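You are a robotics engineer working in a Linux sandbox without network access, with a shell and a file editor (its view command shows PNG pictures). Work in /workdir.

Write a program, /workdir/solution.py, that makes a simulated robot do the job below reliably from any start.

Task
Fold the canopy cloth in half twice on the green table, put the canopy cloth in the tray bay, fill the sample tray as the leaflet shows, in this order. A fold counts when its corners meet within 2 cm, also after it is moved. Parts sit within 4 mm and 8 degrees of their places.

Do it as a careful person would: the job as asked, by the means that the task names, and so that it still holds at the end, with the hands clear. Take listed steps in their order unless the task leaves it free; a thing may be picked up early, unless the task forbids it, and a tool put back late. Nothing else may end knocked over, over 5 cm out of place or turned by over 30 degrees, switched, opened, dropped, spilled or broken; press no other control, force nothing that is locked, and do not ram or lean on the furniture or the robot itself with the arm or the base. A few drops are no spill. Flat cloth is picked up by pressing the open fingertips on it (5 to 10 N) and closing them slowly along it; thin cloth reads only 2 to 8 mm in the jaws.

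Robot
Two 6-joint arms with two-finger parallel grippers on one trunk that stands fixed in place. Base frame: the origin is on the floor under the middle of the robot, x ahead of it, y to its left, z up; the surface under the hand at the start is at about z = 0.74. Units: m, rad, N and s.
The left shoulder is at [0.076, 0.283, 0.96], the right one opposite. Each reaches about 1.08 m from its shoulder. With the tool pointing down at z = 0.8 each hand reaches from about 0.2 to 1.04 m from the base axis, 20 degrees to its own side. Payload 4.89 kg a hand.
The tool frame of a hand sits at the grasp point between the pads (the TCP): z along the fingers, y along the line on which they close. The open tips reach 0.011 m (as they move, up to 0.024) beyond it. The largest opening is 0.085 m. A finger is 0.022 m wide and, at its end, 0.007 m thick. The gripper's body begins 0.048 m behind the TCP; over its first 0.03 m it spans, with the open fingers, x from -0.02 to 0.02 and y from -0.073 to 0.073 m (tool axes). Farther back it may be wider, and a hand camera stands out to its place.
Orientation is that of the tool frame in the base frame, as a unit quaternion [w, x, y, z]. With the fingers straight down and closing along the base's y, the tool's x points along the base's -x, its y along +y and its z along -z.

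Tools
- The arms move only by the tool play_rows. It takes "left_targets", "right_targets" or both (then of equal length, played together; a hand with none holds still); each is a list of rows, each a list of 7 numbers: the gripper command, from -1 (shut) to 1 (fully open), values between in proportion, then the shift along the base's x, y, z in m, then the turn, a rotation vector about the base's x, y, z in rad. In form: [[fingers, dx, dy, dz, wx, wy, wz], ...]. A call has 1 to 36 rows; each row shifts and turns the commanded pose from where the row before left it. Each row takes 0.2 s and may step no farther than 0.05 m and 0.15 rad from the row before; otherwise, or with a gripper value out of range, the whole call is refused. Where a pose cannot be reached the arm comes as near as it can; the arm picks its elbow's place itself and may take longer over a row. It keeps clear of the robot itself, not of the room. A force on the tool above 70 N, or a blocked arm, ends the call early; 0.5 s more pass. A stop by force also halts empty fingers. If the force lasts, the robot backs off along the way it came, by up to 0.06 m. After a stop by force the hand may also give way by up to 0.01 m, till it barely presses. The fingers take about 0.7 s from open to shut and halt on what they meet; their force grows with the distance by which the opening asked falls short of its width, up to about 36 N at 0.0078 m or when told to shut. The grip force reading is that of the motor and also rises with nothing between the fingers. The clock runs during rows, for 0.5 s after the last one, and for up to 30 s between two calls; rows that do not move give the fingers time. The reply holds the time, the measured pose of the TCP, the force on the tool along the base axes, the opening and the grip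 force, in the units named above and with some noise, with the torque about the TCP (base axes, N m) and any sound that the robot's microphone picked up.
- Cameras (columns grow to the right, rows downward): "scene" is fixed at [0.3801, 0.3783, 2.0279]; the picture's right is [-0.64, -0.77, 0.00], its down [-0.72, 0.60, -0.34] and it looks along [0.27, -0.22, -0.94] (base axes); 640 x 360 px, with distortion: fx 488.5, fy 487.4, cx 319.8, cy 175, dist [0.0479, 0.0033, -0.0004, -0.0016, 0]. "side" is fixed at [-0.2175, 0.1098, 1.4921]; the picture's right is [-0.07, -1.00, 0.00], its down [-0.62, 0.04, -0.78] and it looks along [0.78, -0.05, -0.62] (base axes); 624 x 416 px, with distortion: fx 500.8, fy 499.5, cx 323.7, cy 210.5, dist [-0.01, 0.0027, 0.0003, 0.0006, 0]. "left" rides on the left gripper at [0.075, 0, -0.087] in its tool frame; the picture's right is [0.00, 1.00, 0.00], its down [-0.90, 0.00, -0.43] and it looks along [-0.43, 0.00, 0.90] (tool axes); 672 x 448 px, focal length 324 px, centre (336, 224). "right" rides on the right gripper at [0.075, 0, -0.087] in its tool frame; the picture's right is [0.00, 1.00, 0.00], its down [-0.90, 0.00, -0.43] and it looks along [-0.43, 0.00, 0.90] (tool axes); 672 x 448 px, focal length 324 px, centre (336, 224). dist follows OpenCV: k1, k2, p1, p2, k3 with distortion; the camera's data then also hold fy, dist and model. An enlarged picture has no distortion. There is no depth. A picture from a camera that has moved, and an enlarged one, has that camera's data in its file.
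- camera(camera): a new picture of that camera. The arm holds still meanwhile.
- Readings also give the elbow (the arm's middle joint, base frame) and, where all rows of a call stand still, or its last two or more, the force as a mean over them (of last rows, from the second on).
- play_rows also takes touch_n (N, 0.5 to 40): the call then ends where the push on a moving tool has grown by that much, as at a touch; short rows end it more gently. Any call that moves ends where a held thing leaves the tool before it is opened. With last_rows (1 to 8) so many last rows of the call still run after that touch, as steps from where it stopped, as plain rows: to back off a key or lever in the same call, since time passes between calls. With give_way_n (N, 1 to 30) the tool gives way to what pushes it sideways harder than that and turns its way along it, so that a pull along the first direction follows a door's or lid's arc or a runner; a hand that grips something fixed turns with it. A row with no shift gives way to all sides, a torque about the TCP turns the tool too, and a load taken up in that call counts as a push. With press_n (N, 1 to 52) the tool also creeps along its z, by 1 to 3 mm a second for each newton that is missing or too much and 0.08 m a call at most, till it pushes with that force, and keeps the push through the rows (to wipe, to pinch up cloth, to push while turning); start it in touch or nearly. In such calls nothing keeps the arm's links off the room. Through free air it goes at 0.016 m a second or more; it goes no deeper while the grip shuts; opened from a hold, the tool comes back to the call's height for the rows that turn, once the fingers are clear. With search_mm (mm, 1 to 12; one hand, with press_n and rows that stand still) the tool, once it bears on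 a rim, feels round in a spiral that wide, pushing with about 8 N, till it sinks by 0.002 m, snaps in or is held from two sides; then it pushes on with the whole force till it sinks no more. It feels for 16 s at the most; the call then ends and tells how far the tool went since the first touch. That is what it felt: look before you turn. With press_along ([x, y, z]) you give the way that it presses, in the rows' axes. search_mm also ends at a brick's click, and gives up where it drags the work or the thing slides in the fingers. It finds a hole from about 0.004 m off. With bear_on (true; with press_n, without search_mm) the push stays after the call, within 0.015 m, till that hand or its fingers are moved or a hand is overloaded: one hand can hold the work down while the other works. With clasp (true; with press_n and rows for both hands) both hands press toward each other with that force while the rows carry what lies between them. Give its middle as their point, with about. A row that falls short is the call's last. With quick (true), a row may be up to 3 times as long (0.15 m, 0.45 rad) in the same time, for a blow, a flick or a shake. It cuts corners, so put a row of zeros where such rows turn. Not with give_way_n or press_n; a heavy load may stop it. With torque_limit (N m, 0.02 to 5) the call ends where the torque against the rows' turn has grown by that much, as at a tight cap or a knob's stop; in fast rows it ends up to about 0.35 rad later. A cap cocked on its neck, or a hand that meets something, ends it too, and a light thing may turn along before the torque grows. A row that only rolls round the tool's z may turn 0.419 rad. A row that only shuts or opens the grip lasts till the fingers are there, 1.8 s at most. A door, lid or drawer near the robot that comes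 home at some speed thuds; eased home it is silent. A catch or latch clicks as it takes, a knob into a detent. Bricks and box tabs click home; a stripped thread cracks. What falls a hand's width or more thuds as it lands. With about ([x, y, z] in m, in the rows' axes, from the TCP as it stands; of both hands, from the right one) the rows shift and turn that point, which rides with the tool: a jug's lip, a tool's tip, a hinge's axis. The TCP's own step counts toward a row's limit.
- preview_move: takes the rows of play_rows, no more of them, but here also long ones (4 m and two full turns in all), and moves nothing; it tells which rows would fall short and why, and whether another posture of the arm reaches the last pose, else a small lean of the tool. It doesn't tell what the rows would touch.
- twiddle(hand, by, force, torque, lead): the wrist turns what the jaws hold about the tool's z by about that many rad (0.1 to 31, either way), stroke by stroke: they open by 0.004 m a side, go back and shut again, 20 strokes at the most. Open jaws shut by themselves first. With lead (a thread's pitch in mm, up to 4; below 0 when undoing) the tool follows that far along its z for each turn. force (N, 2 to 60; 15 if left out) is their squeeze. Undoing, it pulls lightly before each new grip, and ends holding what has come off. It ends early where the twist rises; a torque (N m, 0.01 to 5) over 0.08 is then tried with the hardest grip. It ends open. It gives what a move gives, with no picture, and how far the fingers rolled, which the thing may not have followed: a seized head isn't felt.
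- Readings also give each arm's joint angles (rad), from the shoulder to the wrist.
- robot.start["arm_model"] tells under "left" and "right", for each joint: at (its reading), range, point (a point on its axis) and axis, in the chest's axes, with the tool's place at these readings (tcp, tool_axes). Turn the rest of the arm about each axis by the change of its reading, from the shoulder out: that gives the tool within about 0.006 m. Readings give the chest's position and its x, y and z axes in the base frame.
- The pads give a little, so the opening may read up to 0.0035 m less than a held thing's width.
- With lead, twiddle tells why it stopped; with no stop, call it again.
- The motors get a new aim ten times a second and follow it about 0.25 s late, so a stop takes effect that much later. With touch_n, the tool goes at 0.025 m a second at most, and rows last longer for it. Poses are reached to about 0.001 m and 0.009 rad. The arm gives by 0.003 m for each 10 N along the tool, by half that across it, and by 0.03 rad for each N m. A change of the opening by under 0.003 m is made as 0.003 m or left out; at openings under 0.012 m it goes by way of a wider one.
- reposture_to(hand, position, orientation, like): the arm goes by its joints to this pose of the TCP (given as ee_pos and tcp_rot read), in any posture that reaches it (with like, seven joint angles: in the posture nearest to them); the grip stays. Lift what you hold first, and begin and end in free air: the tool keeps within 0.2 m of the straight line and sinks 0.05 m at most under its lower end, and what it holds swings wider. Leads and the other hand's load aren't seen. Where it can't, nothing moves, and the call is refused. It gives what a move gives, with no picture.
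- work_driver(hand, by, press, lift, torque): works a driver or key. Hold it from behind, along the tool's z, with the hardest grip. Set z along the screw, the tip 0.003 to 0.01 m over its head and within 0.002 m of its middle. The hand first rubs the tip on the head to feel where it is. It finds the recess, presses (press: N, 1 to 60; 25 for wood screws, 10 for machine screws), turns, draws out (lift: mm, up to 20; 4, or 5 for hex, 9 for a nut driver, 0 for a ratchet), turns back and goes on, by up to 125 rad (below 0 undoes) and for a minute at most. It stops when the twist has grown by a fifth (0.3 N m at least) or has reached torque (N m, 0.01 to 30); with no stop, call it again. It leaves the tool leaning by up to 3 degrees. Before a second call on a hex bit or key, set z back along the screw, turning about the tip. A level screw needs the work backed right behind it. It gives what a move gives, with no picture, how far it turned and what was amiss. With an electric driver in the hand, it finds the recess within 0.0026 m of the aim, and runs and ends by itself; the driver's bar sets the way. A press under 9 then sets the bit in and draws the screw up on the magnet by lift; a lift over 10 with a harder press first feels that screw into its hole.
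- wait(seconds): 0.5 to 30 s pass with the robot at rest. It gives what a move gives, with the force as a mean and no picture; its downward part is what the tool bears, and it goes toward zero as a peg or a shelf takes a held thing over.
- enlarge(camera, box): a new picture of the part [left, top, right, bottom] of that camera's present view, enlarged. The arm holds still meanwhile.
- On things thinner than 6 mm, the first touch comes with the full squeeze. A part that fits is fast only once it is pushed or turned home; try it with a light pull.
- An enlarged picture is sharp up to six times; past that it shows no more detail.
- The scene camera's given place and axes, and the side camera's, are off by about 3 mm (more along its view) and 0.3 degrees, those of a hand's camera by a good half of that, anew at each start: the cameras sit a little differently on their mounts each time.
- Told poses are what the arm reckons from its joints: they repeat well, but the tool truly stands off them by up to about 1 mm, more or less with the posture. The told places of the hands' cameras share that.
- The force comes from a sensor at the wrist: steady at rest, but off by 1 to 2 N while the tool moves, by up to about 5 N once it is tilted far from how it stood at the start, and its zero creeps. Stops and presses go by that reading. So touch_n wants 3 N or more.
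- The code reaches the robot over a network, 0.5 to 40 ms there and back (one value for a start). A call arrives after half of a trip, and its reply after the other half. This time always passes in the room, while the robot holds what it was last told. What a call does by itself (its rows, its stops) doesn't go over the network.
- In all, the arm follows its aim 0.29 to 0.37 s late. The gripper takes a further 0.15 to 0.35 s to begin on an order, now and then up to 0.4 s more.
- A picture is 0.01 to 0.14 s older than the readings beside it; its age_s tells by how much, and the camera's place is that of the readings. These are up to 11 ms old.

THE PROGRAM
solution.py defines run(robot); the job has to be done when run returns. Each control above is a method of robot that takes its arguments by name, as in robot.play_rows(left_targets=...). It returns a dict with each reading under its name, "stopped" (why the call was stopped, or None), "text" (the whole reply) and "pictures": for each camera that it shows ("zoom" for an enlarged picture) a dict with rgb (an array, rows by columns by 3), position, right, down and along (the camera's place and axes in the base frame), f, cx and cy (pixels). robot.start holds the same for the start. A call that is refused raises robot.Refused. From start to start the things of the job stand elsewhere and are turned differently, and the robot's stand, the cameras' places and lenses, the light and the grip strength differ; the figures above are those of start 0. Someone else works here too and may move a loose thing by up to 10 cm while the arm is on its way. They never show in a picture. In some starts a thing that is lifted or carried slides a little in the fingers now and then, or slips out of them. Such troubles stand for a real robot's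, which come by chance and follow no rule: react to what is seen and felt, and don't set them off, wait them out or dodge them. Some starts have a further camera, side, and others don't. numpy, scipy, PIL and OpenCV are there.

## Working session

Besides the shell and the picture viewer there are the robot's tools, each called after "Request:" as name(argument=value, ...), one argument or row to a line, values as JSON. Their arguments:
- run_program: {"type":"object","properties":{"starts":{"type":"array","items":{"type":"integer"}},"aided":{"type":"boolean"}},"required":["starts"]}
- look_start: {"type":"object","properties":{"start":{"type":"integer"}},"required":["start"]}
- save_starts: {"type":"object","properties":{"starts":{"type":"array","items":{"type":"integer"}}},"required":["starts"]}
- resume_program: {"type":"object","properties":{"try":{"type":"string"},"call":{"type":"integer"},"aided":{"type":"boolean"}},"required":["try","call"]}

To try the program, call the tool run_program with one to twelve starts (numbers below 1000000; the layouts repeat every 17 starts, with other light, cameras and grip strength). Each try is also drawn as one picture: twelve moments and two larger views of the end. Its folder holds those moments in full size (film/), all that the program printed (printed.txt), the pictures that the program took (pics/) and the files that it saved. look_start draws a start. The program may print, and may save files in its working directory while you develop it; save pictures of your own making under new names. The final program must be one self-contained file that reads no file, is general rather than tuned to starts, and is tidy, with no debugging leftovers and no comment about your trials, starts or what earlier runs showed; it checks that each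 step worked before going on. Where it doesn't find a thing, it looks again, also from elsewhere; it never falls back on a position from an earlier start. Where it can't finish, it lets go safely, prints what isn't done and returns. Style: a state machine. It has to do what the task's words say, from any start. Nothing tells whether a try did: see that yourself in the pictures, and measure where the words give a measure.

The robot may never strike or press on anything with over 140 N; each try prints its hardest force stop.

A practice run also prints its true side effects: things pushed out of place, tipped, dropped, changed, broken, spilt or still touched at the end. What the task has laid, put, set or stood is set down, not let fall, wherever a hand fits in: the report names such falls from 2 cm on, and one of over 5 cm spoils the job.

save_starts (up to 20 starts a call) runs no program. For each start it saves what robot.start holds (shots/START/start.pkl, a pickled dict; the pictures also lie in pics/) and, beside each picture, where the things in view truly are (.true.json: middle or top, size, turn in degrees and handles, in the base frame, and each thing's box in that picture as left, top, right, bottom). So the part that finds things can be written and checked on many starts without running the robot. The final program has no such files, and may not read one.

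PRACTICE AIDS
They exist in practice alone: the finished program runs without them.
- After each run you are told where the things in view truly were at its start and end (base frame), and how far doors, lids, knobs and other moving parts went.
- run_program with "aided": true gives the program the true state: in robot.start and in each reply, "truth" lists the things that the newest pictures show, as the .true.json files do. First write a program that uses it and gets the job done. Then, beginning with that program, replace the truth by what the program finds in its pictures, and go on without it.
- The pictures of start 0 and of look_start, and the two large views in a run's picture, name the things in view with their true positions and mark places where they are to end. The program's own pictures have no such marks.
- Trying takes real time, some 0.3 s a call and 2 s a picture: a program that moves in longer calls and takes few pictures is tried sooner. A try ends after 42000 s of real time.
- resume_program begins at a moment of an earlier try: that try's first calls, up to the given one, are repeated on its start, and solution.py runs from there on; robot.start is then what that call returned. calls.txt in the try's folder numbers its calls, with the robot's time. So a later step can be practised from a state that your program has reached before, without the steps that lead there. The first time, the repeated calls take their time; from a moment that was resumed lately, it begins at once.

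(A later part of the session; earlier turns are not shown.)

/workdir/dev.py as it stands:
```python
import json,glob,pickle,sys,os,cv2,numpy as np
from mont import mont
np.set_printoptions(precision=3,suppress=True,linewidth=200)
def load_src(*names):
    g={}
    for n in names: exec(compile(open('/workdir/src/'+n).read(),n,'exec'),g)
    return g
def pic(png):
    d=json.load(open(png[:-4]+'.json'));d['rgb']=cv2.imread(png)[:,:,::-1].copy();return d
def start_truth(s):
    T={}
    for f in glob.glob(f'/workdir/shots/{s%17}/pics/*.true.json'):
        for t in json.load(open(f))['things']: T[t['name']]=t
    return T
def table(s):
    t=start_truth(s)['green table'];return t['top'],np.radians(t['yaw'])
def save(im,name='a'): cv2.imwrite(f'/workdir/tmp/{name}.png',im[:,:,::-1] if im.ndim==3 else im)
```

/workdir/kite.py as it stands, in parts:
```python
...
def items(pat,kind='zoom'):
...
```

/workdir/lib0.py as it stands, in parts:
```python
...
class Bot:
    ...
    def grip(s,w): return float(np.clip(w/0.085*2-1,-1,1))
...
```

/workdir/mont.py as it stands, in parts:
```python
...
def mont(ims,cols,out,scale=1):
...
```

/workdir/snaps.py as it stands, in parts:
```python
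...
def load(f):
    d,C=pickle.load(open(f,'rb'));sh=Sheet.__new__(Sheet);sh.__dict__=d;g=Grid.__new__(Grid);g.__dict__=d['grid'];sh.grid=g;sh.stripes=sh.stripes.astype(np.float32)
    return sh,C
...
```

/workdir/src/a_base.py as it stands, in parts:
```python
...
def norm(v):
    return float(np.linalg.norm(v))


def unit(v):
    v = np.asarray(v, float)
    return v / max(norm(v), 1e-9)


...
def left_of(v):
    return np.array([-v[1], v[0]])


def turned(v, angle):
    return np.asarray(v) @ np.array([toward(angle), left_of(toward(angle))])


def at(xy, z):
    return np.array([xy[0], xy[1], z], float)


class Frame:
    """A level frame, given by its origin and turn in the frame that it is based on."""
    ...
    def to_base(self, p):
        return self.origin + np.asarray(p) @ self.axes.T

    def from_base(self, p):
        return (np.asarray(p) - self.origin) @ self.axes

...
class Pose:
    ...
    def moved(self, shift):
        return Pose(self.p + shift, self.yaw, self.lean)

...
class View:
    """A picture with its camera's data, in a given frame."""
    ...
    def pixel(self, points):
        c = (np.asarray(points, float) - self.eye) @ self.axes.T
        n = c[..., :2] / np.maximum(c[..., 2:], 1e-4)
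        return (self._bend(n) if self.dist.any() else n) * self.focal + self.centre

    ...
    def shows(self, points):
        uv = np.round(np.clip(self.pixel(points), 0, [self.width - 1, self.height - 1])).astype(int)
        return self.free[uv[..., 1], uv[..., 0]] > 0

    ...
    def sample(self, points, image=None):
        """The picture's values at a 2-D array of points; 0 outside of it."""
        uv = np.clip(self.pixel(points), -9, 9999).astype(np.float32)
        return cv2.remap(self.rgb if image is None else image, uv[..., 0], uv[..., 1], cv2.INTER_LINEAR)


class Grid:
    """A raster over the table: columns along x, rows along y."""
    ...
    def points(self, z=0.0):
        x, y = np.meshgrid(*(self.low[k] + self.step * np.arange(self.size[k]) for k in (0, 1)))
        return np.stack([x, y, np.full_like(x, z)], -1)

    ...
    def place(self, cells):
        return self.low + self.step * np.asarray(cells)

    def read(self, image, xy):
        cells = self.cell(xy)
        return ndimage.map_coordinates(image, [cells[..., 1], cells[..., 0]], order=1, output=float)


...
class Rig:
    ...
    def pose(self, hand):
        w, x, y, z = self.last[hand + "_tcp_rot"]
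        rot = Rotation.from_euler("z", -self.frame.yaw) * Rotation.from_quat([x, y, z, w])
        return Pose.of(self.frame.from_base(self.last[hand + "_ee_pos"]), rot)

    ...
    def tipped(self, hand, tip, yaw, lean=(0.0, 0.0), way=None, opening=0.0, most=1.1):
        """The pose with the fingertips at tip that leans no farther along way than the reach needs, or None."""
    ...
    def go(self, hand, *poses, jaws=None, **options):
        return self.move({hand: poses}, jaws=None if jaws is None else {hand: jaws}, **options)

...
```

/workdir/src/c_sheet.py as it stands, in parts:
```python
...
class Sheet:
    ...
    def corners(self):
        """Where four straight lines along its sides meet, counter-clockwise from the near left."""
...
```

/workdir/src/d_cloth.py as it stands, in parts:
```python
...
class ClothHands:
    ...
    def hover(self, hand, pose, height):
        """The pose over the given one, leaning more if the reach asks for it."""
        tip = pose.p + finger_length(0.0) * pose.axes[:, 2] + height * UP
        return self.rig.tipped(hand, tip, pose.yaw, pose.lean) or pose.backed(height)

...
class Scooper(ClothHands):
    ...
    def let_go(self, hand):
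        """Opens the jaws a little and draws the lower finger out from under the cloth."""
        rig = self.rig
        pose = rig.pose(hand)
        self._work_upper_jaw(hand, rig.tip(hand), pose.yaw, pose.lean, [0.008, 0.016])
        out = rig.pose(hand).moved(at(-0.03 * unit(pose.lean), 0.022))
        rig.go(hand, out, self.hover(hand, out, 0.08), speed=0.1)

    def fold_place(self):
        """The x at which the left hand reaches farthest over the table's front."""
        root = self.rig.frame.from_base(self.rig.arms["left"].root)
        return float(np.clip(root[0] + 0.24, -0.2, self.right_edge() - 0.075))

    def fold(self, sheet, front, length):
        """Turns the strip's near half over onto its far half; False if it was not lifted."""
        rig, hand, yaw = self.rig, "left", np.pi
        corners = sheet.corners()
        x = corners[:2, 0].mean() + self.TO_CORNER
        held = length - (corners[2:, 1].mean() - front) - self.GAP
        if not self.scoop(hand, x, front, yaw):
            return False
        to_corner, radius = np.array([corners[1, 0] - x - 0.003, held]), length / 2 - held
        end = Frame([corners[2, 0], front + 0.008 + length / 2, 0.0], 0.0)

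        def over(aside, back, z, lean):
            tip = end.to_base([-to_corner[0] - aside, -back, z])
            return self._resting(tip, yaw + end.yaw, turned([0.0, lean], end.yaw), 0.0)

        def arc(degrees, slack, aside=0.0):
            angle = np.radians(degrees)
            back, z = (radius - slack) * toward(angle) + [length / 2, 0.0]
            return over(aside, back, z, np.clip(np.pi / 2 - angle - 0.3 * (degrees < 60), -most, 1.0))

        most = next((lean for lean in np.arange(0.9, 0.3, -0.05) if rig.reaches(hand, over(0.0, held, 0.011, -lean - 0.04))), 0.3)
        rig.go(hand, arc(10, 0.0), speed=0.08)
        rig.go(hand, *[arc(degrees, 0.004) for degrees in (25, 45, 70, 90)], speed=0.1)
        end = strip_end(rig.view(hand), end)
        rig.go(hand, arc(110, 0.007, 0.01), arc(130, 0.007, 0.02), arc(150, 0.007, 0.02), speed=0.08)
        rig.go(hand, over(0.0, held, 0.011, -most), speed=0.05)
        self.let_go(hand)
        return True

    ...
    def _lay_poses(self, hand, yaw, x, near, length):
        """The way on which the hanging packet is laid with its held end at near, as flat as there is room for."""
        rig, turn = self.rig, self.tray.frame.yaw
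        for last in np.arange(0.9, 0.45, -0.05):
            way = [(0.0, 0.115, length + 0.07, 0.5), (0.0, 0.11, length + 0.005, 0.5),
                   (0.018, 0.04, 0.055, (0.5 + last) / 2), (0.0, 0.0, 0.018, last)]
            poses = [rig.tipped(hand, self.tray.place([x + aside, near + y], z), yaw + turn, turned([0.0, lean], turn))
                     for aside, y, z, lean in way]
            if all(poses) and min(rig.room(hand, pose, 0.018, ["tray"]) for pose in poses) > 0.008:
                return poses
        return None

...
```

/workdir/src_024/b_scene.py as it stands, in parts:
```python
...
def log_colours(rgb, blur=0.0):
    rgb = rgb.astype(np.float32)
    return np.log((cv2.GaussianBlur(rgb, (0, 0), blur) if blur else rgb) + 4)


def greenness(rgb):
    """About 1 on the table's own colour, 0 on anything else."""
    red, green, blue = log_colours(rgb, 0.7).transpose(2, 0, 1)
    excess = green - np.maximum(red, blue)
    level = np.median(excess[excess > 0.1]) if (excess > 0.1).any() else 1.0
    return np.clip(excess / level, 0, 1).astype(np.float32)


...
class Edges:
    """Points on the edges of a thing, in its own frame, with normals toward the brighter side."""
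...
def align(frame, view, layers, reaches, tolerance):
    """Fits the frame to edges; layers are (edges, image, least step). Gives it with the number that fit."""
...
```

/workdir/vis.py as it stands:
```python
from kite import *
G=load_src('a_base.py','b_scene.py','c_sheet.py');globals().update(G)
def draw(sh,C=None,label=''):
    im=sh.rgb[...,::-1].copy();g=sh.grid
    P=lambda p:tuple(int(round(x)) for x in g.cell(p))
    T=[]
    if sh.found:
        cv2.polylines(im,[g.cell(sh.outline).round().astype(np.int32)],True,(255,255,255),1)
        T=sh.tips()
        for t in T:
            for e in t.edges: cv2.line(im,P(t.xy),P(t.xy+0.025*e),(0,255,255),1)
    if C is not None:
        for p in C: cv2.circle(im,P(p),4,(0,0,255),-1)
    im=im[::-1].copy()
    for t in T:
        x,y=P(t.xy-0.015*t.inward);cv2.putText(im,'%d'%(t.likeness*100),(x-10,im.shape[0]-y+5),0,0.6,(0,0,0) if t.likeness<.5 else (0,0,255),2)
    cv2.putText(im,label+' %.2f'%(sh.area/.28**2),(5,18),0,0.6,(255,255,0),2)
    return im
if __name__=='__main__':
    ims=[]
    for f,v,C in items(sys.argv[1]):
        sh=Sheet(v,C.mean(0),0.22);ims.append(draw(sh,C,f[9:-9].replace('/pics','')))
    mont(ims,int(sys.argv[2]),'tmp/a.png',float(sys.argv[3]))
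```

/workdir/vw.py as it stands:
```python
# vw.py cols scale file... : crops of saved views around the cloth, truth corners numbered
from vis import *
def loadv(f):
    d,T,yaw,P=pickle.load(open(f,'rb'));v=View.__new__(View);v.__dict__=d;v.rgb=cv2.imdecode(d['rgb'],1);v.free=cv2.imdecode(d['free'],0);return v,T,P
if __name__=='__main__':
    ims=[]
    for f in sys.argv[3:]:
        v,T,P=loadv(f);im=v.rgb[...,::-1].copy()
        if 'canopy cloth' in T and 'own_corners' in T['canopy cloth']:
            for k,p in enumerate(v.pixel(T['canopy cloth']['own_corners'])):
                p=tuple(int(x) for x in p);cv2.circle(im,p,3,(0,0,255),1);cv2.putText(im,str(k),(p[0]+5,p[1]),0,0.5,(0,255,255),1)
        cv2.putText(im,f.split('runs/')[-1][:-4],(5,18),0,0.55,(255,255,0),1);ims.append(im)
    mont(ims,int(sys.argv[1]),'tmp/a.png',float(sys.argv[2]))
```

View /workdir/tmp/a.png

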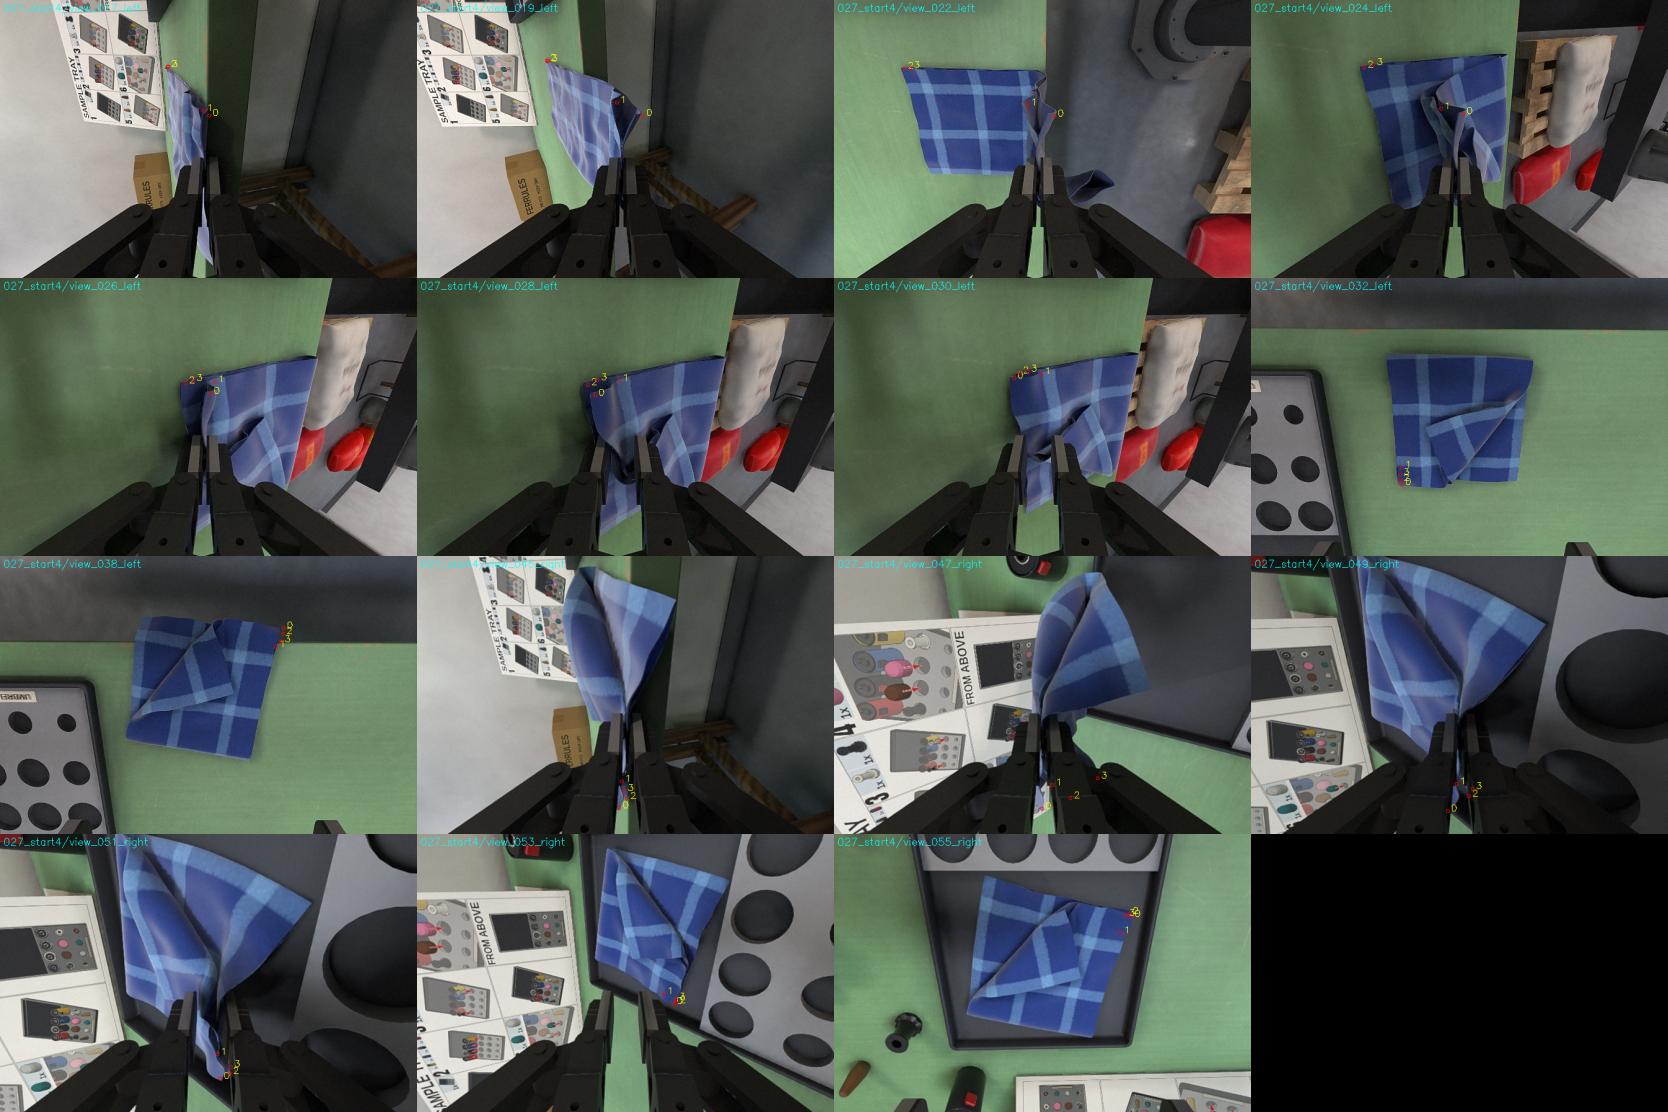

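```bash
cd /workdir
python3 - <<'E'
s=open('src/d_cloth.py').read()
s=s.replace('''            way = [(0.0, 0.115, length + 0.07, 0.5), (0.0, 0.11, length + 0.005, 0.5),
                   (0.018, 0.04, 0.055, (0.5 + last) / 2), (0.0, 0.0, 0.018, last)]
            poses = [rig.tipped(hand, self.tray.place([x + aside, near + y], z), yaw + turn, turned([0.0, lean], turn))
                     for aside, y, z, lean in way]''','''            way = [(0.115, length + 0.07, 0.5), (0.11, length + 0.005, 0.5), (0.04, 0.055, (0.5 + last) / 2), (0.0, 0.018, last)]
            poses = [rig.tipped(hand, self.tray.place([x, near + y], z), yaw + turn, turned([0.0, lean], turn))
                     for y, z, lean in way]''')
s=s.replace("x = corners[:2, 0].mean() + self.TO_CORNER","x = corners[:2, 0].mean() + 0.003")
s=s.replace("arc(110, 0.007, 0.01), arc(130, 0.007, 0.02), arc(150, 0.007, 0.02)","*[arc(degrees, 0.007) for degrees in (110, 130, 150)]")
s=s.replace("def arc(degrees, slack, aside=0.0):","def arc(degrees, slack):").replace("over(aside, back, z, np","over(back, z, np").replace("def over(aside, back","def over(back").replace("[-to_corner[0] - aside, -back, z]","[-to_corner[0], -back, z]").replace("over(0.0, held","over(held")
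s=s.replace("-most, 1.0))","-most, 0.85))").replace("arc(10, 0.0)","arc(14, 0.0)")
s=s.replace('''        out = rig.pose(hand).moved(at(-0.03 * unit(pose.lean), 0.022))
        rig.go(hand, out, self.hover(hand, out, 0.08), speed=0.1)
''','''        out = rig.pose(hand).moved(at(-0.03 * unit(pose.lean), 0.0))
        rig.go(hand, *[self.hover(hand, out, height) for height in (0.022, 0.1)], speed=0.1)
''')
s=s.replace("np.clip(root[0] + 0.24,","np.clip(root[0] + 0.255,")
open('src/d_cloth.py','w').write(s)
E
./build.sh a_base.py b_scene.py c_sheet.py d_cloth.py g_job.py dbg.py; for n in 7 4; do python3 fake2.py $n | grep -v apart; done;  ./build.sh a_base.py b_scene.py c_sheet.py d_cloth.py g_job.py dbg.py x_res.py
```

```text
start 7
   unreachable spread right [ 0.043 -0.061  0.038] [0.979 2.074 0.261]
   unreachable spread right [ 0.043 -0.061  0.03 ] [0.978 2.086 0.261]
END [0. 0. 0.] [  82. -186.    0.] 0.0
0.66 P2 0.66 s 0.99/2 fold_once turn_strip 0.50 fold_again 0.50 turn_packet 0.25 stow 0.25 inspect_bay 0.25 finish
212 s 121 calls {'leaflet 0': [-0.11, 0.11], 'tray': [0.12, -0.3]}
start 4
END [0. 0. 0.] [  62. -189.    0.] 0.0
0.66 P2 0.66 s 0.99/3 fold_once turn_strip 0.50 fold_again 0.50 turn_packet 0.24 stow 0.25 inspect_bay 0.25 finish
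218 s 122 calls {'leaflet 0': [-0.11, 0.11], 'tray': [0.12, -0.3]}
```

Request:
resume_program(
  try="022_start4",
  call=125,
  aided=true,
)

```text
start 4: the program ran to its end; ended at 377 s after 56 calls; force stops 0; side effects: none; picture: runs/028_start4/film.png
truly, at the start (base frame, m): canopy cloth middle [0.858, 0.254, 0.755], its own corners [[0.74, 0.301, 0.741], [0.836, 0.264, 0.741], [0.899, 0.257, 0.741], [0.844, 0.281, 0.77]], 27% lying open; green table top [0.94, 0.16, 0.74], turned -90.0 degrees; tray bay top [0.914, -0.065, 0.745], turned -90.0 degrees; red sample handle middle [0.857, -0.322, 0.779], turned -37.0 degrees; black sample handle middle [1.063, -0.156, 0.779], turned 148.0 degrees; blue sample handle middle [0.742, -0.381, 0.779], turned 125.0 degrees; yellow sample handle middle [0.929, -0.381, 0.779], turned -118.0 degrees; black sample runner middle [0.982, -0.218, 0.762], turned 32.0 degrees; white sample runner middle [0.78, -0.314, 0.762], turned -169.0 degrees; brown sample knob middle [0.716, -0.231, 0.759], turned -177.0 degrees; pink sample knob middle [0.665, -0.332, 0.759], turned 16.0 degrees; brown sample ferrule middle [1.042, -0.289, 0.767], turned -124.0 degrees; gold sample ferrule middle [0.769, -0.25, 0.767], turned 169.0 degrees; silver sample finial middle [0.663, -0.227, 0.755], turned 139.0 degrees; teal sample finial middle [0.928, -0.304, 0.755], turned -151.0 degrees
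truly, at the end (base frame, m): canopy cloth middle [0.911, -0.059, 0.748], its own corners [[0.847, 0.011, 0.754], [0.849, 0.011, 0.749], [0.844, 0.01, 0.748], [0.848, 0.011, 0.747]], 25% lying open; green table top [0.94, 0.16, 0.74], turned -90.0 degrees; tray bay top [0.914, -0.065, 0.745], turned -90.0 degrees; red sample handle middle [0.857, -0.322, 0.779], turned -37.0 degrees; black sample handle middle [1.063, -0.156, 0.779], turned 148.0 degrees; blue sample handle middle [0.742, -0.381, 0.779], turned 125.0 degrees; yellow sample handle middle [0.929, -0.381, 0.779], turned -118.0 degrees; black sample runner middle [0.982, -0.218, 0.762], turned 32.0 degrees; white sample runner middle [0.78, -0.314, 0.762], turned -169.0 degrees; brown sample knob middle [0.716, -0.231, 0.759], turned -177.0 degrees; pink sample knob middle [0.665, -0.332, 0.759], turned 16.0 degrees; brown sample ferrule middle [1.042, -0.289, 0.767], turned -124.0 degrees; gold sample ferrule middle [0.769, -0.25, 0.767], turned 169.0 degrees; silver sample finial middle [0.663, -0.227, 0.755], turned 139.0 degrees; teal sample finial middle [0.928, -0.304, 0.755], turned -151.0 degrees
END [ 4. -4.  0.] [  63. -195.    0.] -0.04
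turn_strip 0.50 [6,13,290] fold_again 0.50 [7,12,292] turn_packet 0.26 [4,5,11] stow 0.26 [5,6,12] inspect_bay 0.28 [2,4,7] finish
```

```bash
cd /workdir; cut -c1-150 runs/028_start4/notes.txt | sed -n 10,60p | grep -v "^[0-9]* [0-9]* [lr] .*w[78][0-9]"; python3 vw.py 4 0.62 $(ls runs/028_start4/view_0*.pkl | sed -n '4,5p;7,9p;11,13p;15p;17,30p')
```

```text
11 288 SNAP turn_stri-fold_agai [[63, -360, 2], [64, -348, 0], [53, -68, 3], [54, -75, 3]] top15 pairs[7, 12, 292] area0.50 sides [138. 283. 139. 280.
11 288 FRONT (-0.34057939350192495, np.float32(0.2823928))
16 301 l [   6. -344.    1.] F[0. 1. 8.] w2.3 []
17 301     [[64, -360, 3], [66, -348, 3], [53, -68, 3], [54, -75, 3]] top14 pairs[7, 12, 292]
18 303 l [  -4. -456.   29.] F[ 0. -0.  1.] w2.0 []
19 303     [[50, -479, 21], [51, -470, 14], [60, -197, 3], [60, -202, 3]] top38 pairs[5, 11, 283]
20 306 l [  -4. -333.  123.] F[ 0. -0. -0.] w2.0 []
21 306     [[52, -346, 138], [53, -347, 124], [60, -197, 3], [60, -202, 3]] top139 pairs[5, 14, 201]
23 309 l [  -1. -229.   60.] F[-0. -0. -2.] w2.0 []
24 309     [[55, -213, 62], [58, -224, 52], [60, -196, 3], [60, -202, 3]] top72 pairs[6, 15, 62]
25 312 l [  -1. -207.   11.] F[-1. -0. -1.] w2.0 []
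26 312     [[56, -192, 19], [59, -200, 8], [61, -196, 3], [61, -201, 2]] top25 pairs[5, 6, 20]
27 313 l [  -1. -213.   16.] F[-0.  0. -3.] w15.8 []
28 313     [[57, -192, 15], [58, -200, 7], [61, -196, 3], [61, -201, 2]] top25 pairs[5, 6, 16]
29 315 l [   1. -183.  116.] F[ 0. -0. -1.] w15.8 []
30 315     [[59, -192, 9], [59, -199, 7], [60, -196, 4], [61, -201, 3]] top16 pairs[4, 5, 11]
30 315 STATE turn_packet 
32 319 SNAP fold_agai-turn_pack [[59, -192, 9], [59, -199, 7], [60, -196, 4], [61, -201, 3]] top16 pairs[4, 5, 11] area0.26 sides [144. 142. 139. 145.
36 334 STATE stow 
38 337 SNAP turn_pack-stow [[-67, -360, 8], [-67, -353, 6], [-69, -356, 2], [-69, -350, 1]] top15 pairs[5, 6, 12] area0.26 sides [139. 146. 145. 144.]
38 337 FRONT (-0.34055346582672635, np.float32(0.14313781))
44 355 r [ -13. -344.    2.] F[-3. -1.  6.] w3.3 []
45 355     [[-67, -359, 16], [-68, -353, 4], [-69, -356, 3], [-69, -350, 2]] top21 pairs[3, 4, 17]
46 361 r [205.  38. 193.] F[-2. -1. -1.] w3.3 []
47 361     [[149, 35, 210], [150, 29, 200], [150, 24, 199], [151, 25, 196]] top210 pairs[3, 5, 17]
48 365 r [205. -77.  19.] F[-2. -1. -0.] w3.3 []
49 365     [[151, -81, 38], [150, -87, 22], [150, -93, 20], [151, -90, 16]] top38 pairs[5, 6, 24]
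50 367 r [205. -71.  23.] F[-2. -1. -1.] w15.8 []
51 367     [[150, -90, 26], [150, -89, 19], [151, -94, 18], [151, -90, 14]] top35 pairs[5, 5, 12]
52 369 r [ 206. -100.  123.] F[-2. -1. -1.] w15.8 []
53 369     [[149, -93, 14], [149, -91, 9], [150, -96, 8], [149, -92, 7]] top21 pairs[2, 4, 7]
53 369 STATE inspect_bay 
55 373 SNAP stow-inspect_b [[149, -93, 14], [149, -91, 9], [150, -96, 8], [149, -92, 7]] top21 pairs[2, 4, 7] area0.28 sides [145. 148. 147. 145.] fla
55 373 STATE finish 
```

View /workdir/tmp/a.png

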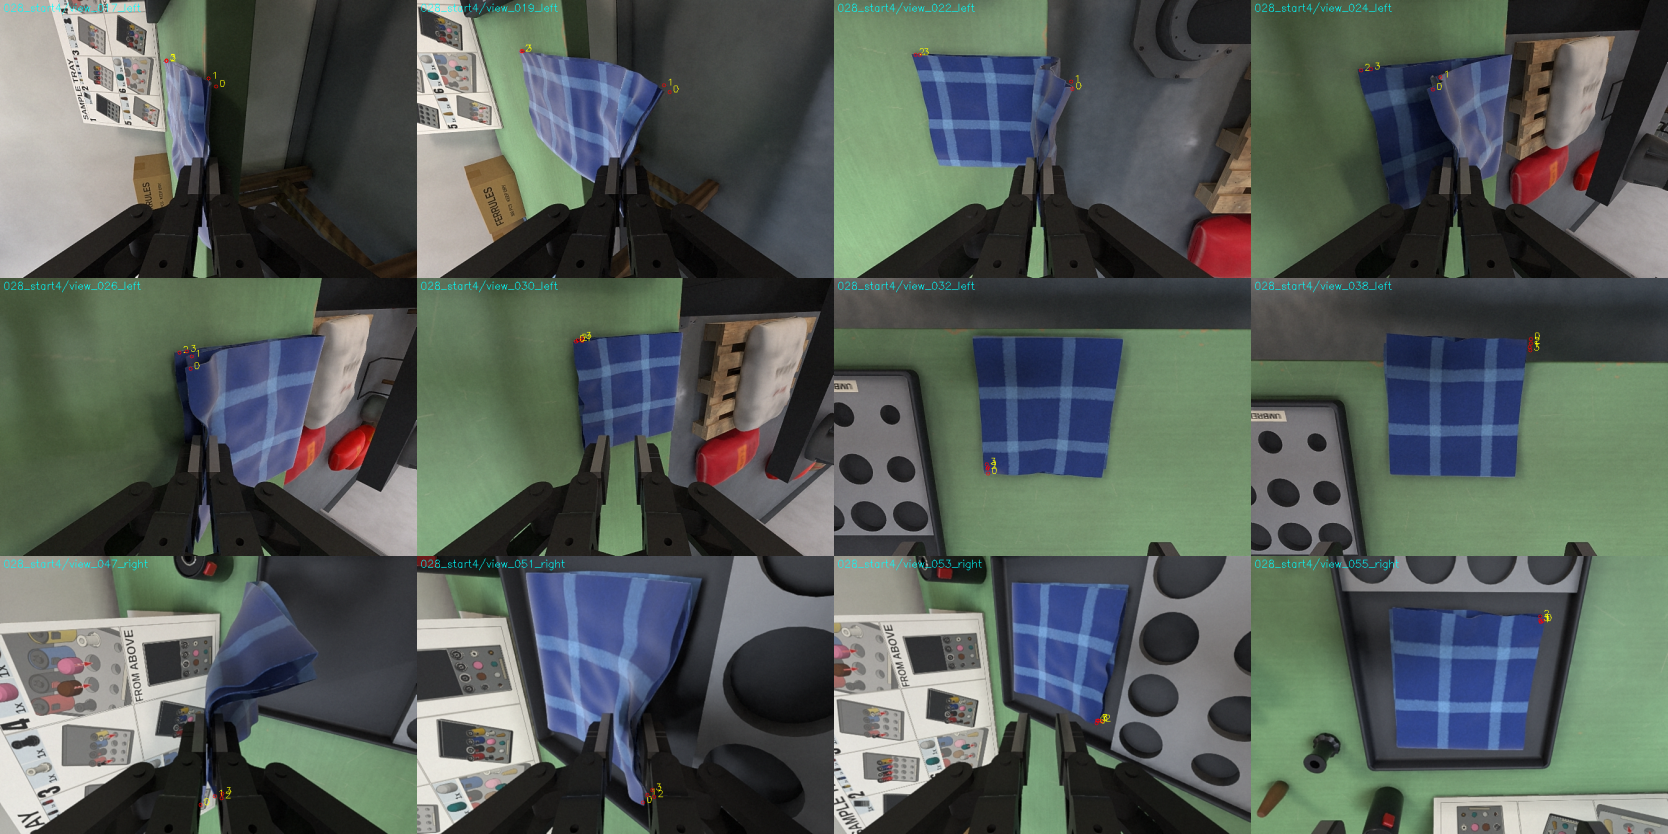

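```bash
cd /workdir
cp -r src src_028; ls runs/003_start4/pics runs/015_start13/pics | grep png | tr '\n' ' '; cat src/x_look.py; cat mont.py; python3 -c "
from dev import *
for k,t in start_truth(0).items(): print(k,{a:b for a,b in t.items() if a not in('name','box')})" | cut -c1-260
```

```text
000_left.png 000_right.png 000_scene.png 000_side.png 005_right.png 006_zoom.png 007_zoom.png 008_zoom.png 009_zoom.png 010_zoom.png 011_zoom.png 013_right.png 014_zoom.png 015_zoom.png 016_zoom.png 017_zoom.png 018_zoom.png 019_zoom.png 020_zoom.png 021_zoom.png 022_zoom.png 023_zoom.png 024_zoom.png 025_zoom.png 000_left.png 000_right.png 000_scene.png 000_side.png 002_side.png 006_zoom.png 009_zoom.png 013_zoom.png 017_zoom.png 021_zoom.png 024_side.png 025_scene.png 027_right.png 030_right.png 032_right.png 035_right.png 037_right.png def park(rig):
    root=rig.frame.from_base(rig.arms['right'].root);p=at(root[:2]+0.55*unit(np.array([0.3,-0.12])-root[:2]),0.28)
    return rig.tipped('right',p,rig.bearing('right',p))
def look(rig,xy,tag):
    for k in range(3):
        rig.move({'left':[rig.facing('left',at(xy,0),0.6)],'right':[park(rig)]},jaws={'left':JAW_MAX})
        sh=Sheet(rig.view('left',(121,0,551,287)),xy,0.27)
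        if sh.whole: break
        xy=sh.middle
    rig.snap(sh,tag);return sh
import sys,cv2,numpy as np
def mont(ims,cols,out,scale=1):
    ims=[cv2.imread(i) if isinstance(i,str) else i for i in ims]
    if scale!=1: ims=[cv2.resize(i,None,fx=scale,fy=scale,interpolation=cv2.INTER_AREA if scale<1 else cv2.INTER_CUBIC) for i in ims]
    h=max(i.shape[0] for i in ims);w=max(i.shape[1] for i in ims)
    rows=(len(ims)+cols-1)//cols
    M=np.zeros((rows*h,cols*w,3),np.uint8)
    for k,i in enumerate(ims):
        M[k//cols*h:k//cols*h+i.shape[0],k%cols*w:k%cols*w+i.shape[1]]=i
    cv2.imwrite(out,M)
if __name__=='__main__':
    mont(sys.argv[4:],int(sys.argv[1]),sys.argv[3],float(sys.argv[2]))
canopy cloth {'centre': [0.931, 0.224, 0.753], 'corners': [[0.948, 0.092, 0.751], [1.016, 0.157, 0.757], [0.91, 0.359, 0.752], [0.863, 0.217, 0.744]], 'top_z': 0.785, 'own_corners': [[0.91, 0.359, 0.752], [0.917, 0.258, 0.741], [0.978, 0.168, 0.741], [1.018, 0
green table {'top': [0.919, 0.156, 0.74], 'size': [1.18, 0.66], 'yaw': -135.0}
tray bay {'top': [0.742, 0.015, 0.745], 'size': [0.2, 0.174], 'yaw': -135.0}
red sample handle {'centre': [0.691, -0.185, 0.779], 'size': [0.042, 0.04, 0.078], 'yaw': -102.0, 'tilt': 0, 'foot_top_z': [0.74, 0.818]}
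black sample handle {'centre': [0.507, -0.157, 0.779], 'size': [0.042, 0.04, 0.078], 'yaw': 111.0, 'tilt': 0, 'foot_top_z': [0.74, 0.818]}
blue sample handle {'centre': [0.427, -0.041, 0.779], 'size': [0.042, 0.04, 0.078], 'yaw': 53.0, 'tilt': 0, 'foot_top_z': [0.74, 0.818]}
yellow sample handle {'centre': [0.56, -0.097, 0.779], 'size': [0.042, 0.04, 0.078], 'yaw': -43.0, 'tilt': 0, 'foot_top_z': [0.74, 0.818]}
black sample runner {'centre': [0.375, 0.048, 0.762], 'size': [0.03, 0.03, 0.045], 'yaw': 74.0, 'tilt': 0, 'foot_top_z': [0.74, 0.785]}
white sample runner {'centre': [0.483, 0.016, 0.762], 'size': [0.03, 0.03, 0.045], 'yaw': 166.0, 'tilt': 0, 'foot_top_z': [0.74, 0.785]}
brown sample knob {'centre': [0.313, -0.018, 0.759], 'size': [0.036, 0.036, 0.038], 'yaw': 105.0, 'tilt': 0, 'foot_top_z': [0.74, 0.778]}
pink sample knob {'centre': [0.65, -0.121, 0.759], 'size': [0.036, 0.036, 0.038], 'yaw': -32.0, 'tilt': 0, 'foot_top_z': [0.74, 0.778]}
brown sample ferrule {'centre': [0.441, 0.044, 0.767], 'size': [0.019, 0.019, 0.055], 'yaw': 25.0, 'tilt': 0, 'foot_top_z': [0.74, 0.795]}
gold sample ferrule {'centre': [0.764, -0.296, 0.767], 'size': [0.019, 0.019, 0.055], 'yaw': -16.0, 'tilt': 0, 'foot_top_z': [0.74, 0.795]}
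silver sample finial {'centre': [0.507, -0.034, 0.755], 'size': [0.024, 0.024, 0.03], 'yaw': 59.0, 'tilt': 0, 'foot_top_z': [0.74, 0.77]}
teal sample finial {'centre': [0.649, -0.273, 0.755], 'size': [0.024, 0.024, 0.03], 'yaw': 65.0, 'tilt': 0, 'foot_top_z': [0.74, 0.77]}
sample tray {'centre': [0.677, 0.08, 0.752], 'size': [0.212, 0.37, 0.024], 'yaw': -135.0, 'tilt': 0, 'foot_top_z': [0.74, 0.764]}
```

```bash
cd /workdir; python3 mont.py 4 0.62 tmp/a.png runs/003_start4/pics/0{05_right,13_right,14_zoom,15_zoom,16_zoom,17_zoom,18_zoom,19_zoom,20_zoom,21_zoom,22_zoom,23_zoom,24_zoom,25_zoom}.png runs/015_start13/pics/0{27,30}_right.png; python3 mont.py 3 0.8 tmp/b.png runs/003_start4/pics/0{06,07,08,09,10,11}_zoom.png
```

```text
(no output)
```

View /workdir/tmp/a.png

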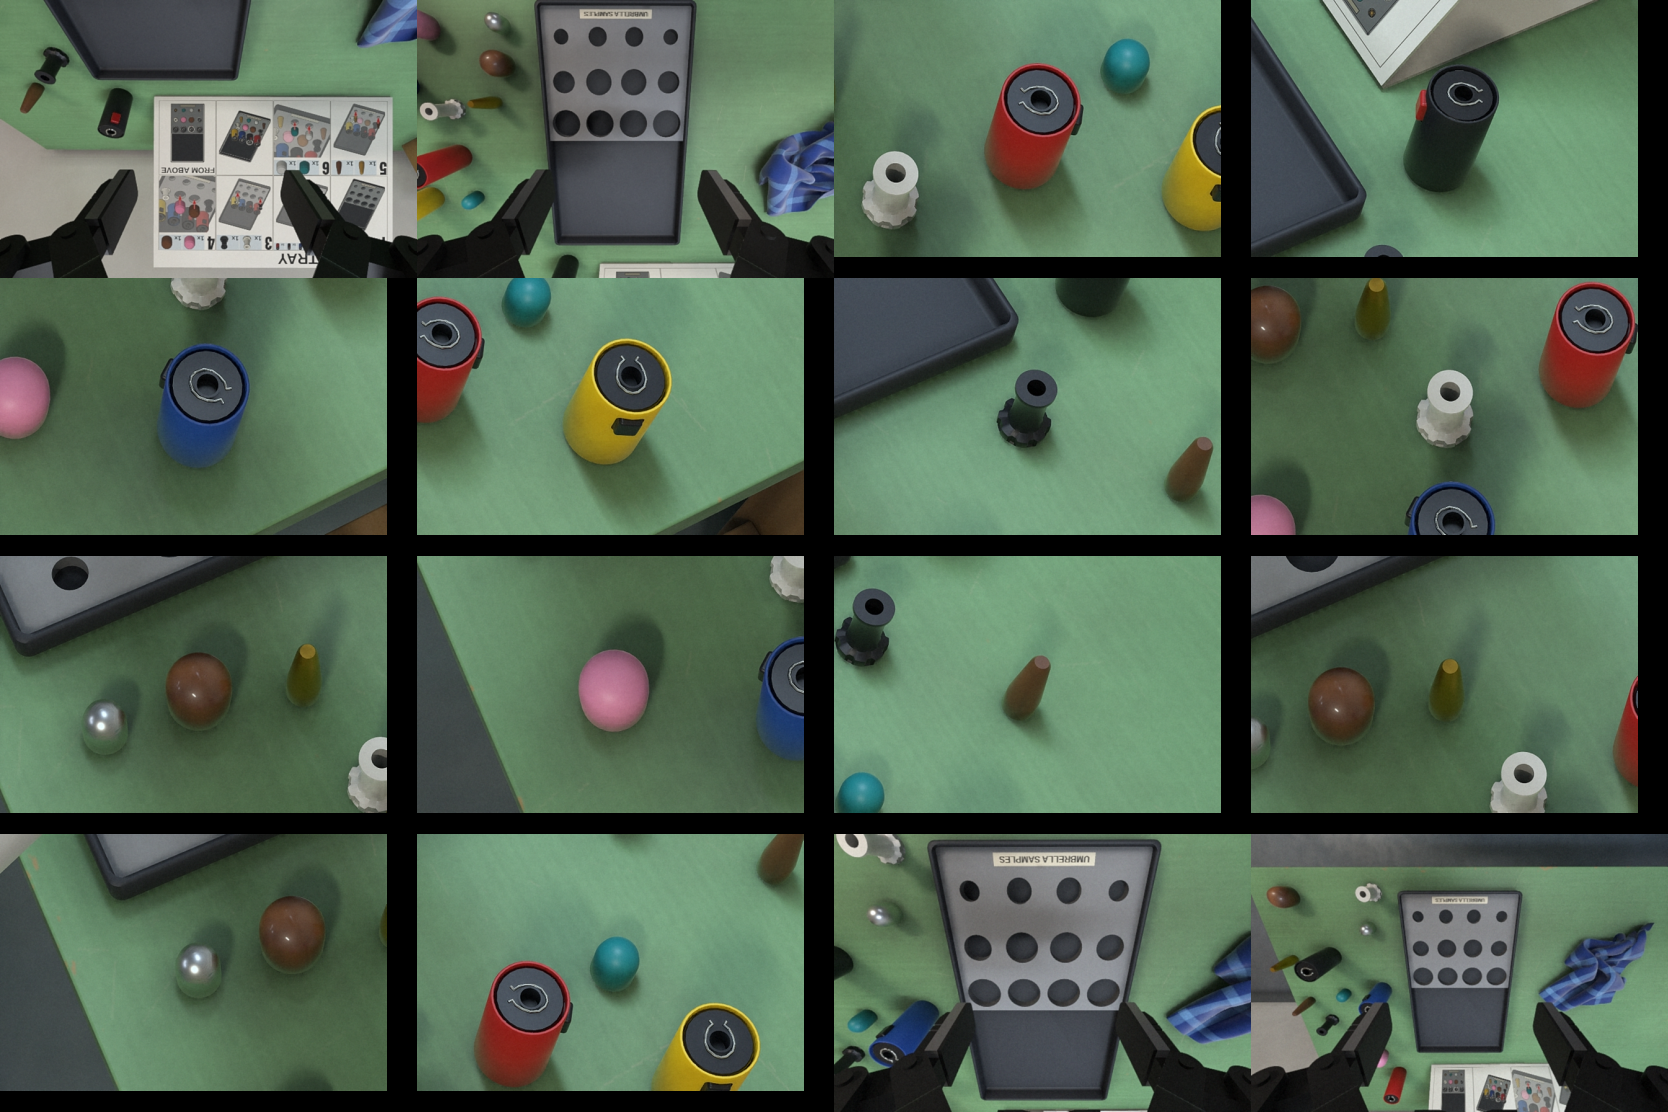

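View /workdir/tmp/b.png

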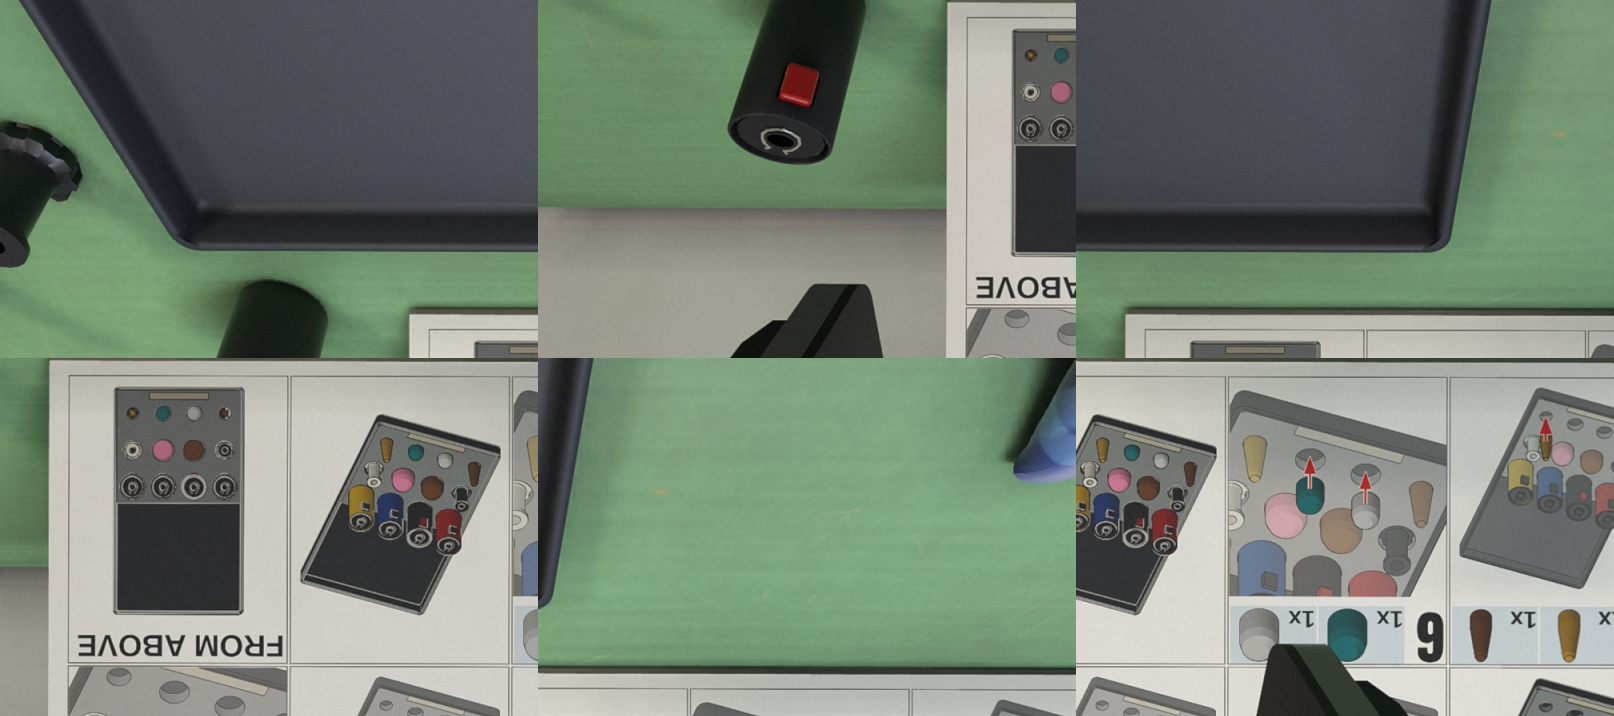

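```bash
cd /workdir; cat > pdata.py <<'E'
# labelled views of the parts: yields (tag, view, {name: (xy, yaw)})
from dev import *
g=load_src('a_base.py','b_scene.py');globals().update({k:v for k,v in g.items() if k[0]!='_'})
def loadv(f):
    d,T,yaw,P=pickle.load(open(f,'rb'));v=View.__new__(View);v.__dict__=d;v.rgb=cv2.imdecode(d['rgb'],1);v.free=cv2.imdecode(d['free'],0);return v,T,P,yaw
def isp(k): return 'sample' in k and 'tray' not in k
def views(pat='02[12]_start*',last=22):
    for f in sorted(glob.glob(f'/workdir/runs/{pat}/view_*.pkl')):
        if int(f.split('view_')[1][:3])>last: continue
        v,T,P,yaw=loadv(f)
        yield f[14:-4],v,{k.replace(' sample',''):(t['centre'][:2],np.radians(t['yaw'])-yaw) for k,t in T.items() if isp(k)}
E
cat > t13.py <<'E'
from pdata import *
H={'handle':(.02,.045,.012),'runner':(.006,.03,.005),'knob':(.015,.03,.009),'ferrule':(.015,.04,.003),'finial':(.018,.025,.006)}
S={};n=0
for tag,v,T in views():
    L=log_colours(v.rgb,0.7);G=greenness(v.rgb);ref=np.median(L[G>.7],0);n+=1
    for k,(xy,yaw) in T.items():
        a,b,r=H[k.split()[1]];d=unit(xy-v.eye[:2]);s=left_of(d)
        P=np.array([[at(xy+o*r*s,z) for o in(-1,0,1)] for z in np.linspace(a,b,5)])
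        ang=np.arctan2(norm(xy-v.eye[:2]),v.eye[2])
        if v.shows(P).all() and (ang>.45 or 'handle' not in k) and all(norm((q-xy)+d*t)>.035 for j,(q,_) in T.items() if j!=k and ('handle' in j) for t in np.linspace(0,.08*np.tan(ang),6)):
            c=v.sample(P,L).reshape(-1,3)-ref;S.setdefault(k,[]).append(np.column_stack([c[:,0]-c[:,1],c[:,2]-c[:,1],c.mean(1)]))
    S.setdefault('table',[]).append(np.array([[ref[0]-ref[1],ref[2]-ref[1],ref.mean()]]))
    c=L[G>.7][::500]-ref;S.setdefault('tablepx',[]).append(np.column_stack([c[:,0]-c[:,1],c[:,2]-c[:,1],c.mean(1)]))
print(n)
for k in sorted(S): A=np.vstack(S[k]);print('%-14s'%k,len(S[k]),*[np.percentile(A[:,j],[5,25,50,75,95]).round(2) for j in range(3)])
E
python3 t13.py
```

```text
180
black handle   68 [-0.01  0.06  0.12  0.19  1.31] [0.02 0.09 0.15 0.21 0.29] [-1.54 -1.44 -1.37 -1.27 -0.87]
black runner   60 [-0.03  0.05  0.1   0.15  0.24] [-0.02  0.06  0.12  0.18  0.27] [-1.81 -1.63 -1.51 -1.26 -0.85]
blue handle    66 [-0.44 -0.39 -0.34 -0.28  0.01] [0.51 0.82 0.89 0.93 0.98] [-1.34 -0.89 -0.78 -0.7  -0.6 ]
brown ferrule  73 [0.36 0.48 0.53 0.56 0.61] [-0.23 -0.19 -0.16 -0.14 -0.09] [-1.12 -0.97 -0.84 -0.75 -0.63]
brown knob     77 [0.45 0.52 0.56 0.59 0.62] [-0.06  0.01  0.06  0.12  0.2 ] [-0.87 -0.66 -0.5  -0.32 -0.08]
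gold ferrule   63 [0.18 0.25 0.29 0.36 0.48] [-1.48 -1.33 -1.22 -1.08 -0.7 ] [-1.31 -1.15 -1.04 -0.93 -0.76]
pink knob      71 [0.65 0.68 0.7  0.71 0.74] [0.45 0.47 0.49 0.51 0.54] [-0.01  0.14  0.24  0.37  0.55]
red handle     70 [1.08 1.44 1.54 1.62 1.69] [0.01 0.07 0.12 0.17 0.25] [-1.21 -0.98 -0.9  -0.83 -0.73]
silver finial  106 [0.18 0.22 0.24 0.26 0.29] [0.11 0.22 0.27 0.3  0.33] [-0.24  0.06  0.28  0.51  0.78]
table          180 [-0.28 -0.26 -0.23 -0.2  -0.18] [-0.35 -0.32 -0.3  -0.28 -0.24] [4.5  4.6  4.71 4.8  4.91]
tablepx        180 [-0.04 -0.02  0.    0.02  0.06] [-0.07 -0.03 -0.    0.02  0.06] [-0.37 -0.1  -0.    0.07  0.17]
teal finial    77 [-0.76 -0.65 -0.55 -0.47 -0.37] [0.24 0.29 0.31 0.33 0.35] [-0.67 -0.47 -0.32 -0.17 -0.02]
white runner   80 [0.19 0.21 0.23 0.25 0.29] [0.14 0.17 0.19 0.21 0.24] [-0.29 -0.19 -0.11  0.    0.5 ]
yellow handle  60 [0.35 0.4  0.42 0.45 0.47] [-1.54 -1.41 -1.32 -1.17 -0.67] [-1.25 -0.56 -0.44 -0.35 -0.23]
```

```bash
cd /workdir; cat > t14.py <<'E'
from pdata import *
PR={'handle':[(0,19),(2,20),(77,20),(78,19.3)],
'runner':[(0,13.5),(3,15),(9,15),(12,11),(13,8.5),(41,8.5),(42,11),(45,11)],
'knob':[(0,11),(4,15),(10,17.5),(17,18),(25,17),(31,14),(36,8),(38,1)],
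'ferrule':[(0,8),(4,9.5),(12,9.5),(25,8.3),(55,4)],
'finial':[(0,8),(4,11),(12,12),(19,11.5),(25,9),(29,4.5),(30,1)]}
if len(sys.argv)>1: exec(open(sys.argv[1]).read())
F=Frame(*table(4));T={k.replace(' sample',''):F.from_base(t['centre'])[:2] for k,t in start_truth(4).items() if isp(k)}
ims=[];tops=[]
for i in range(14,26):
    v=View(pic(f'runs/003_start4/pics/0{i}_zoom.png'),F)
    k=min(T,key=lambda k:norm(v.pixel(at(T[k],.03))-[v.width/2,v.height/2]));xy=T[k]
    z,r=np.array(PR[k.split()[1]]).T/1000;zz=np.union1d(z,np.linspace(0,z[-1],30));rr=np.interp(zz,z,r)
    def edges(xy):
        s=v.eye[2]/(v.eye[2]-zz);C=v.eye[:2]+(xy-v.eye[:2])*s[:,None];R=rr*s
        a=np.radians(np.arange(0,360,5));n=np.stack([np.cos(a),np.sin(a)],-1);Q=C[:,None]+R[:,None,None]*n
        d=(np.linalg.norm(Q[:,:,None]-C,axis=-1)-R).min(-1);i,j=np.nonzero(d>-2e-5)
        return Edges(np.column_stack([rr[i,None]*n[j],zz[i]]),np.column_stack([-n[j],0*j]))
    e=edges(xy);f,c=align(Frame(at(xy,0),0),v,[(e,1-greenness(v.rgb),.2)],(.008,.004,.002),.001)
    print(k,c,len(e.points),(f.origin[:2]-xy)*1000,np.degrees(np.arctan2(norm(xy-v.eye[:2]),v.eye[2])))
    c=v.pixel(f.to_base([0,0,z[-1]/2]));h=85 if 'handle' not in k else 125
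    im=cv2.resize(cv2.getRectSubPix(v.rgb,(2*h,2*h),tuple(c)),(400,400),interpolation=cv2.INTER_CUBIC)[...,::-1].copy()
    for p in v.pixel(f.to_base(e.points)): cv2.circle(im,tuple(int(round(x)) for x in (p-c)*200/h+199.5),1,(255,0,255),-1)
    ims.append(im)
    if 'handle' in k:
        yaw=np.radians([t for n,t in start_truth(4).items() if n.replace(' sample','')==k][0]['yaw'])-F.yaw
        G=Grid([-.025]*2,[.025]*2,.000125).points(.078);tops.append(v.sample(Frame(f.origin,yaw).to_base(G))[::-1,:,::-1][:400,:400])
mont(ims+tops,4,'tmp/a.png')
E
python3 t14.py
```

```text
red handle 92 131 [-1.179 -0.302] 21.866796132190675
black handle 46 166 [0.607 1.994] 33.31929105518195
blue handle 125 133 [1.163 2.687] 15.752079591140316
yellow handle 159 159 [-0.851  2.054] 23.00114412082797
black runner 84 144 [-0.173  1.529] 29.194186470836744
white runner 113 123 [0.376 0.789] 19.56414821337744
brown knob 124 129 [0.259 0.874] 21.374444933583977
pink knob 128 146 [0.576 1.155] 15.7437975924259
brown ferrule 193 209 [0.033 1.406] 29.43306026932121
gold ferrule 141 191 [0.049 1.462] 21.781560842678598
silver finial 47 142 [ 1.238 -0.112] 20.644676086005923
teal finial 124 151 [-0.982  2.228] 24.95325678298884
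```

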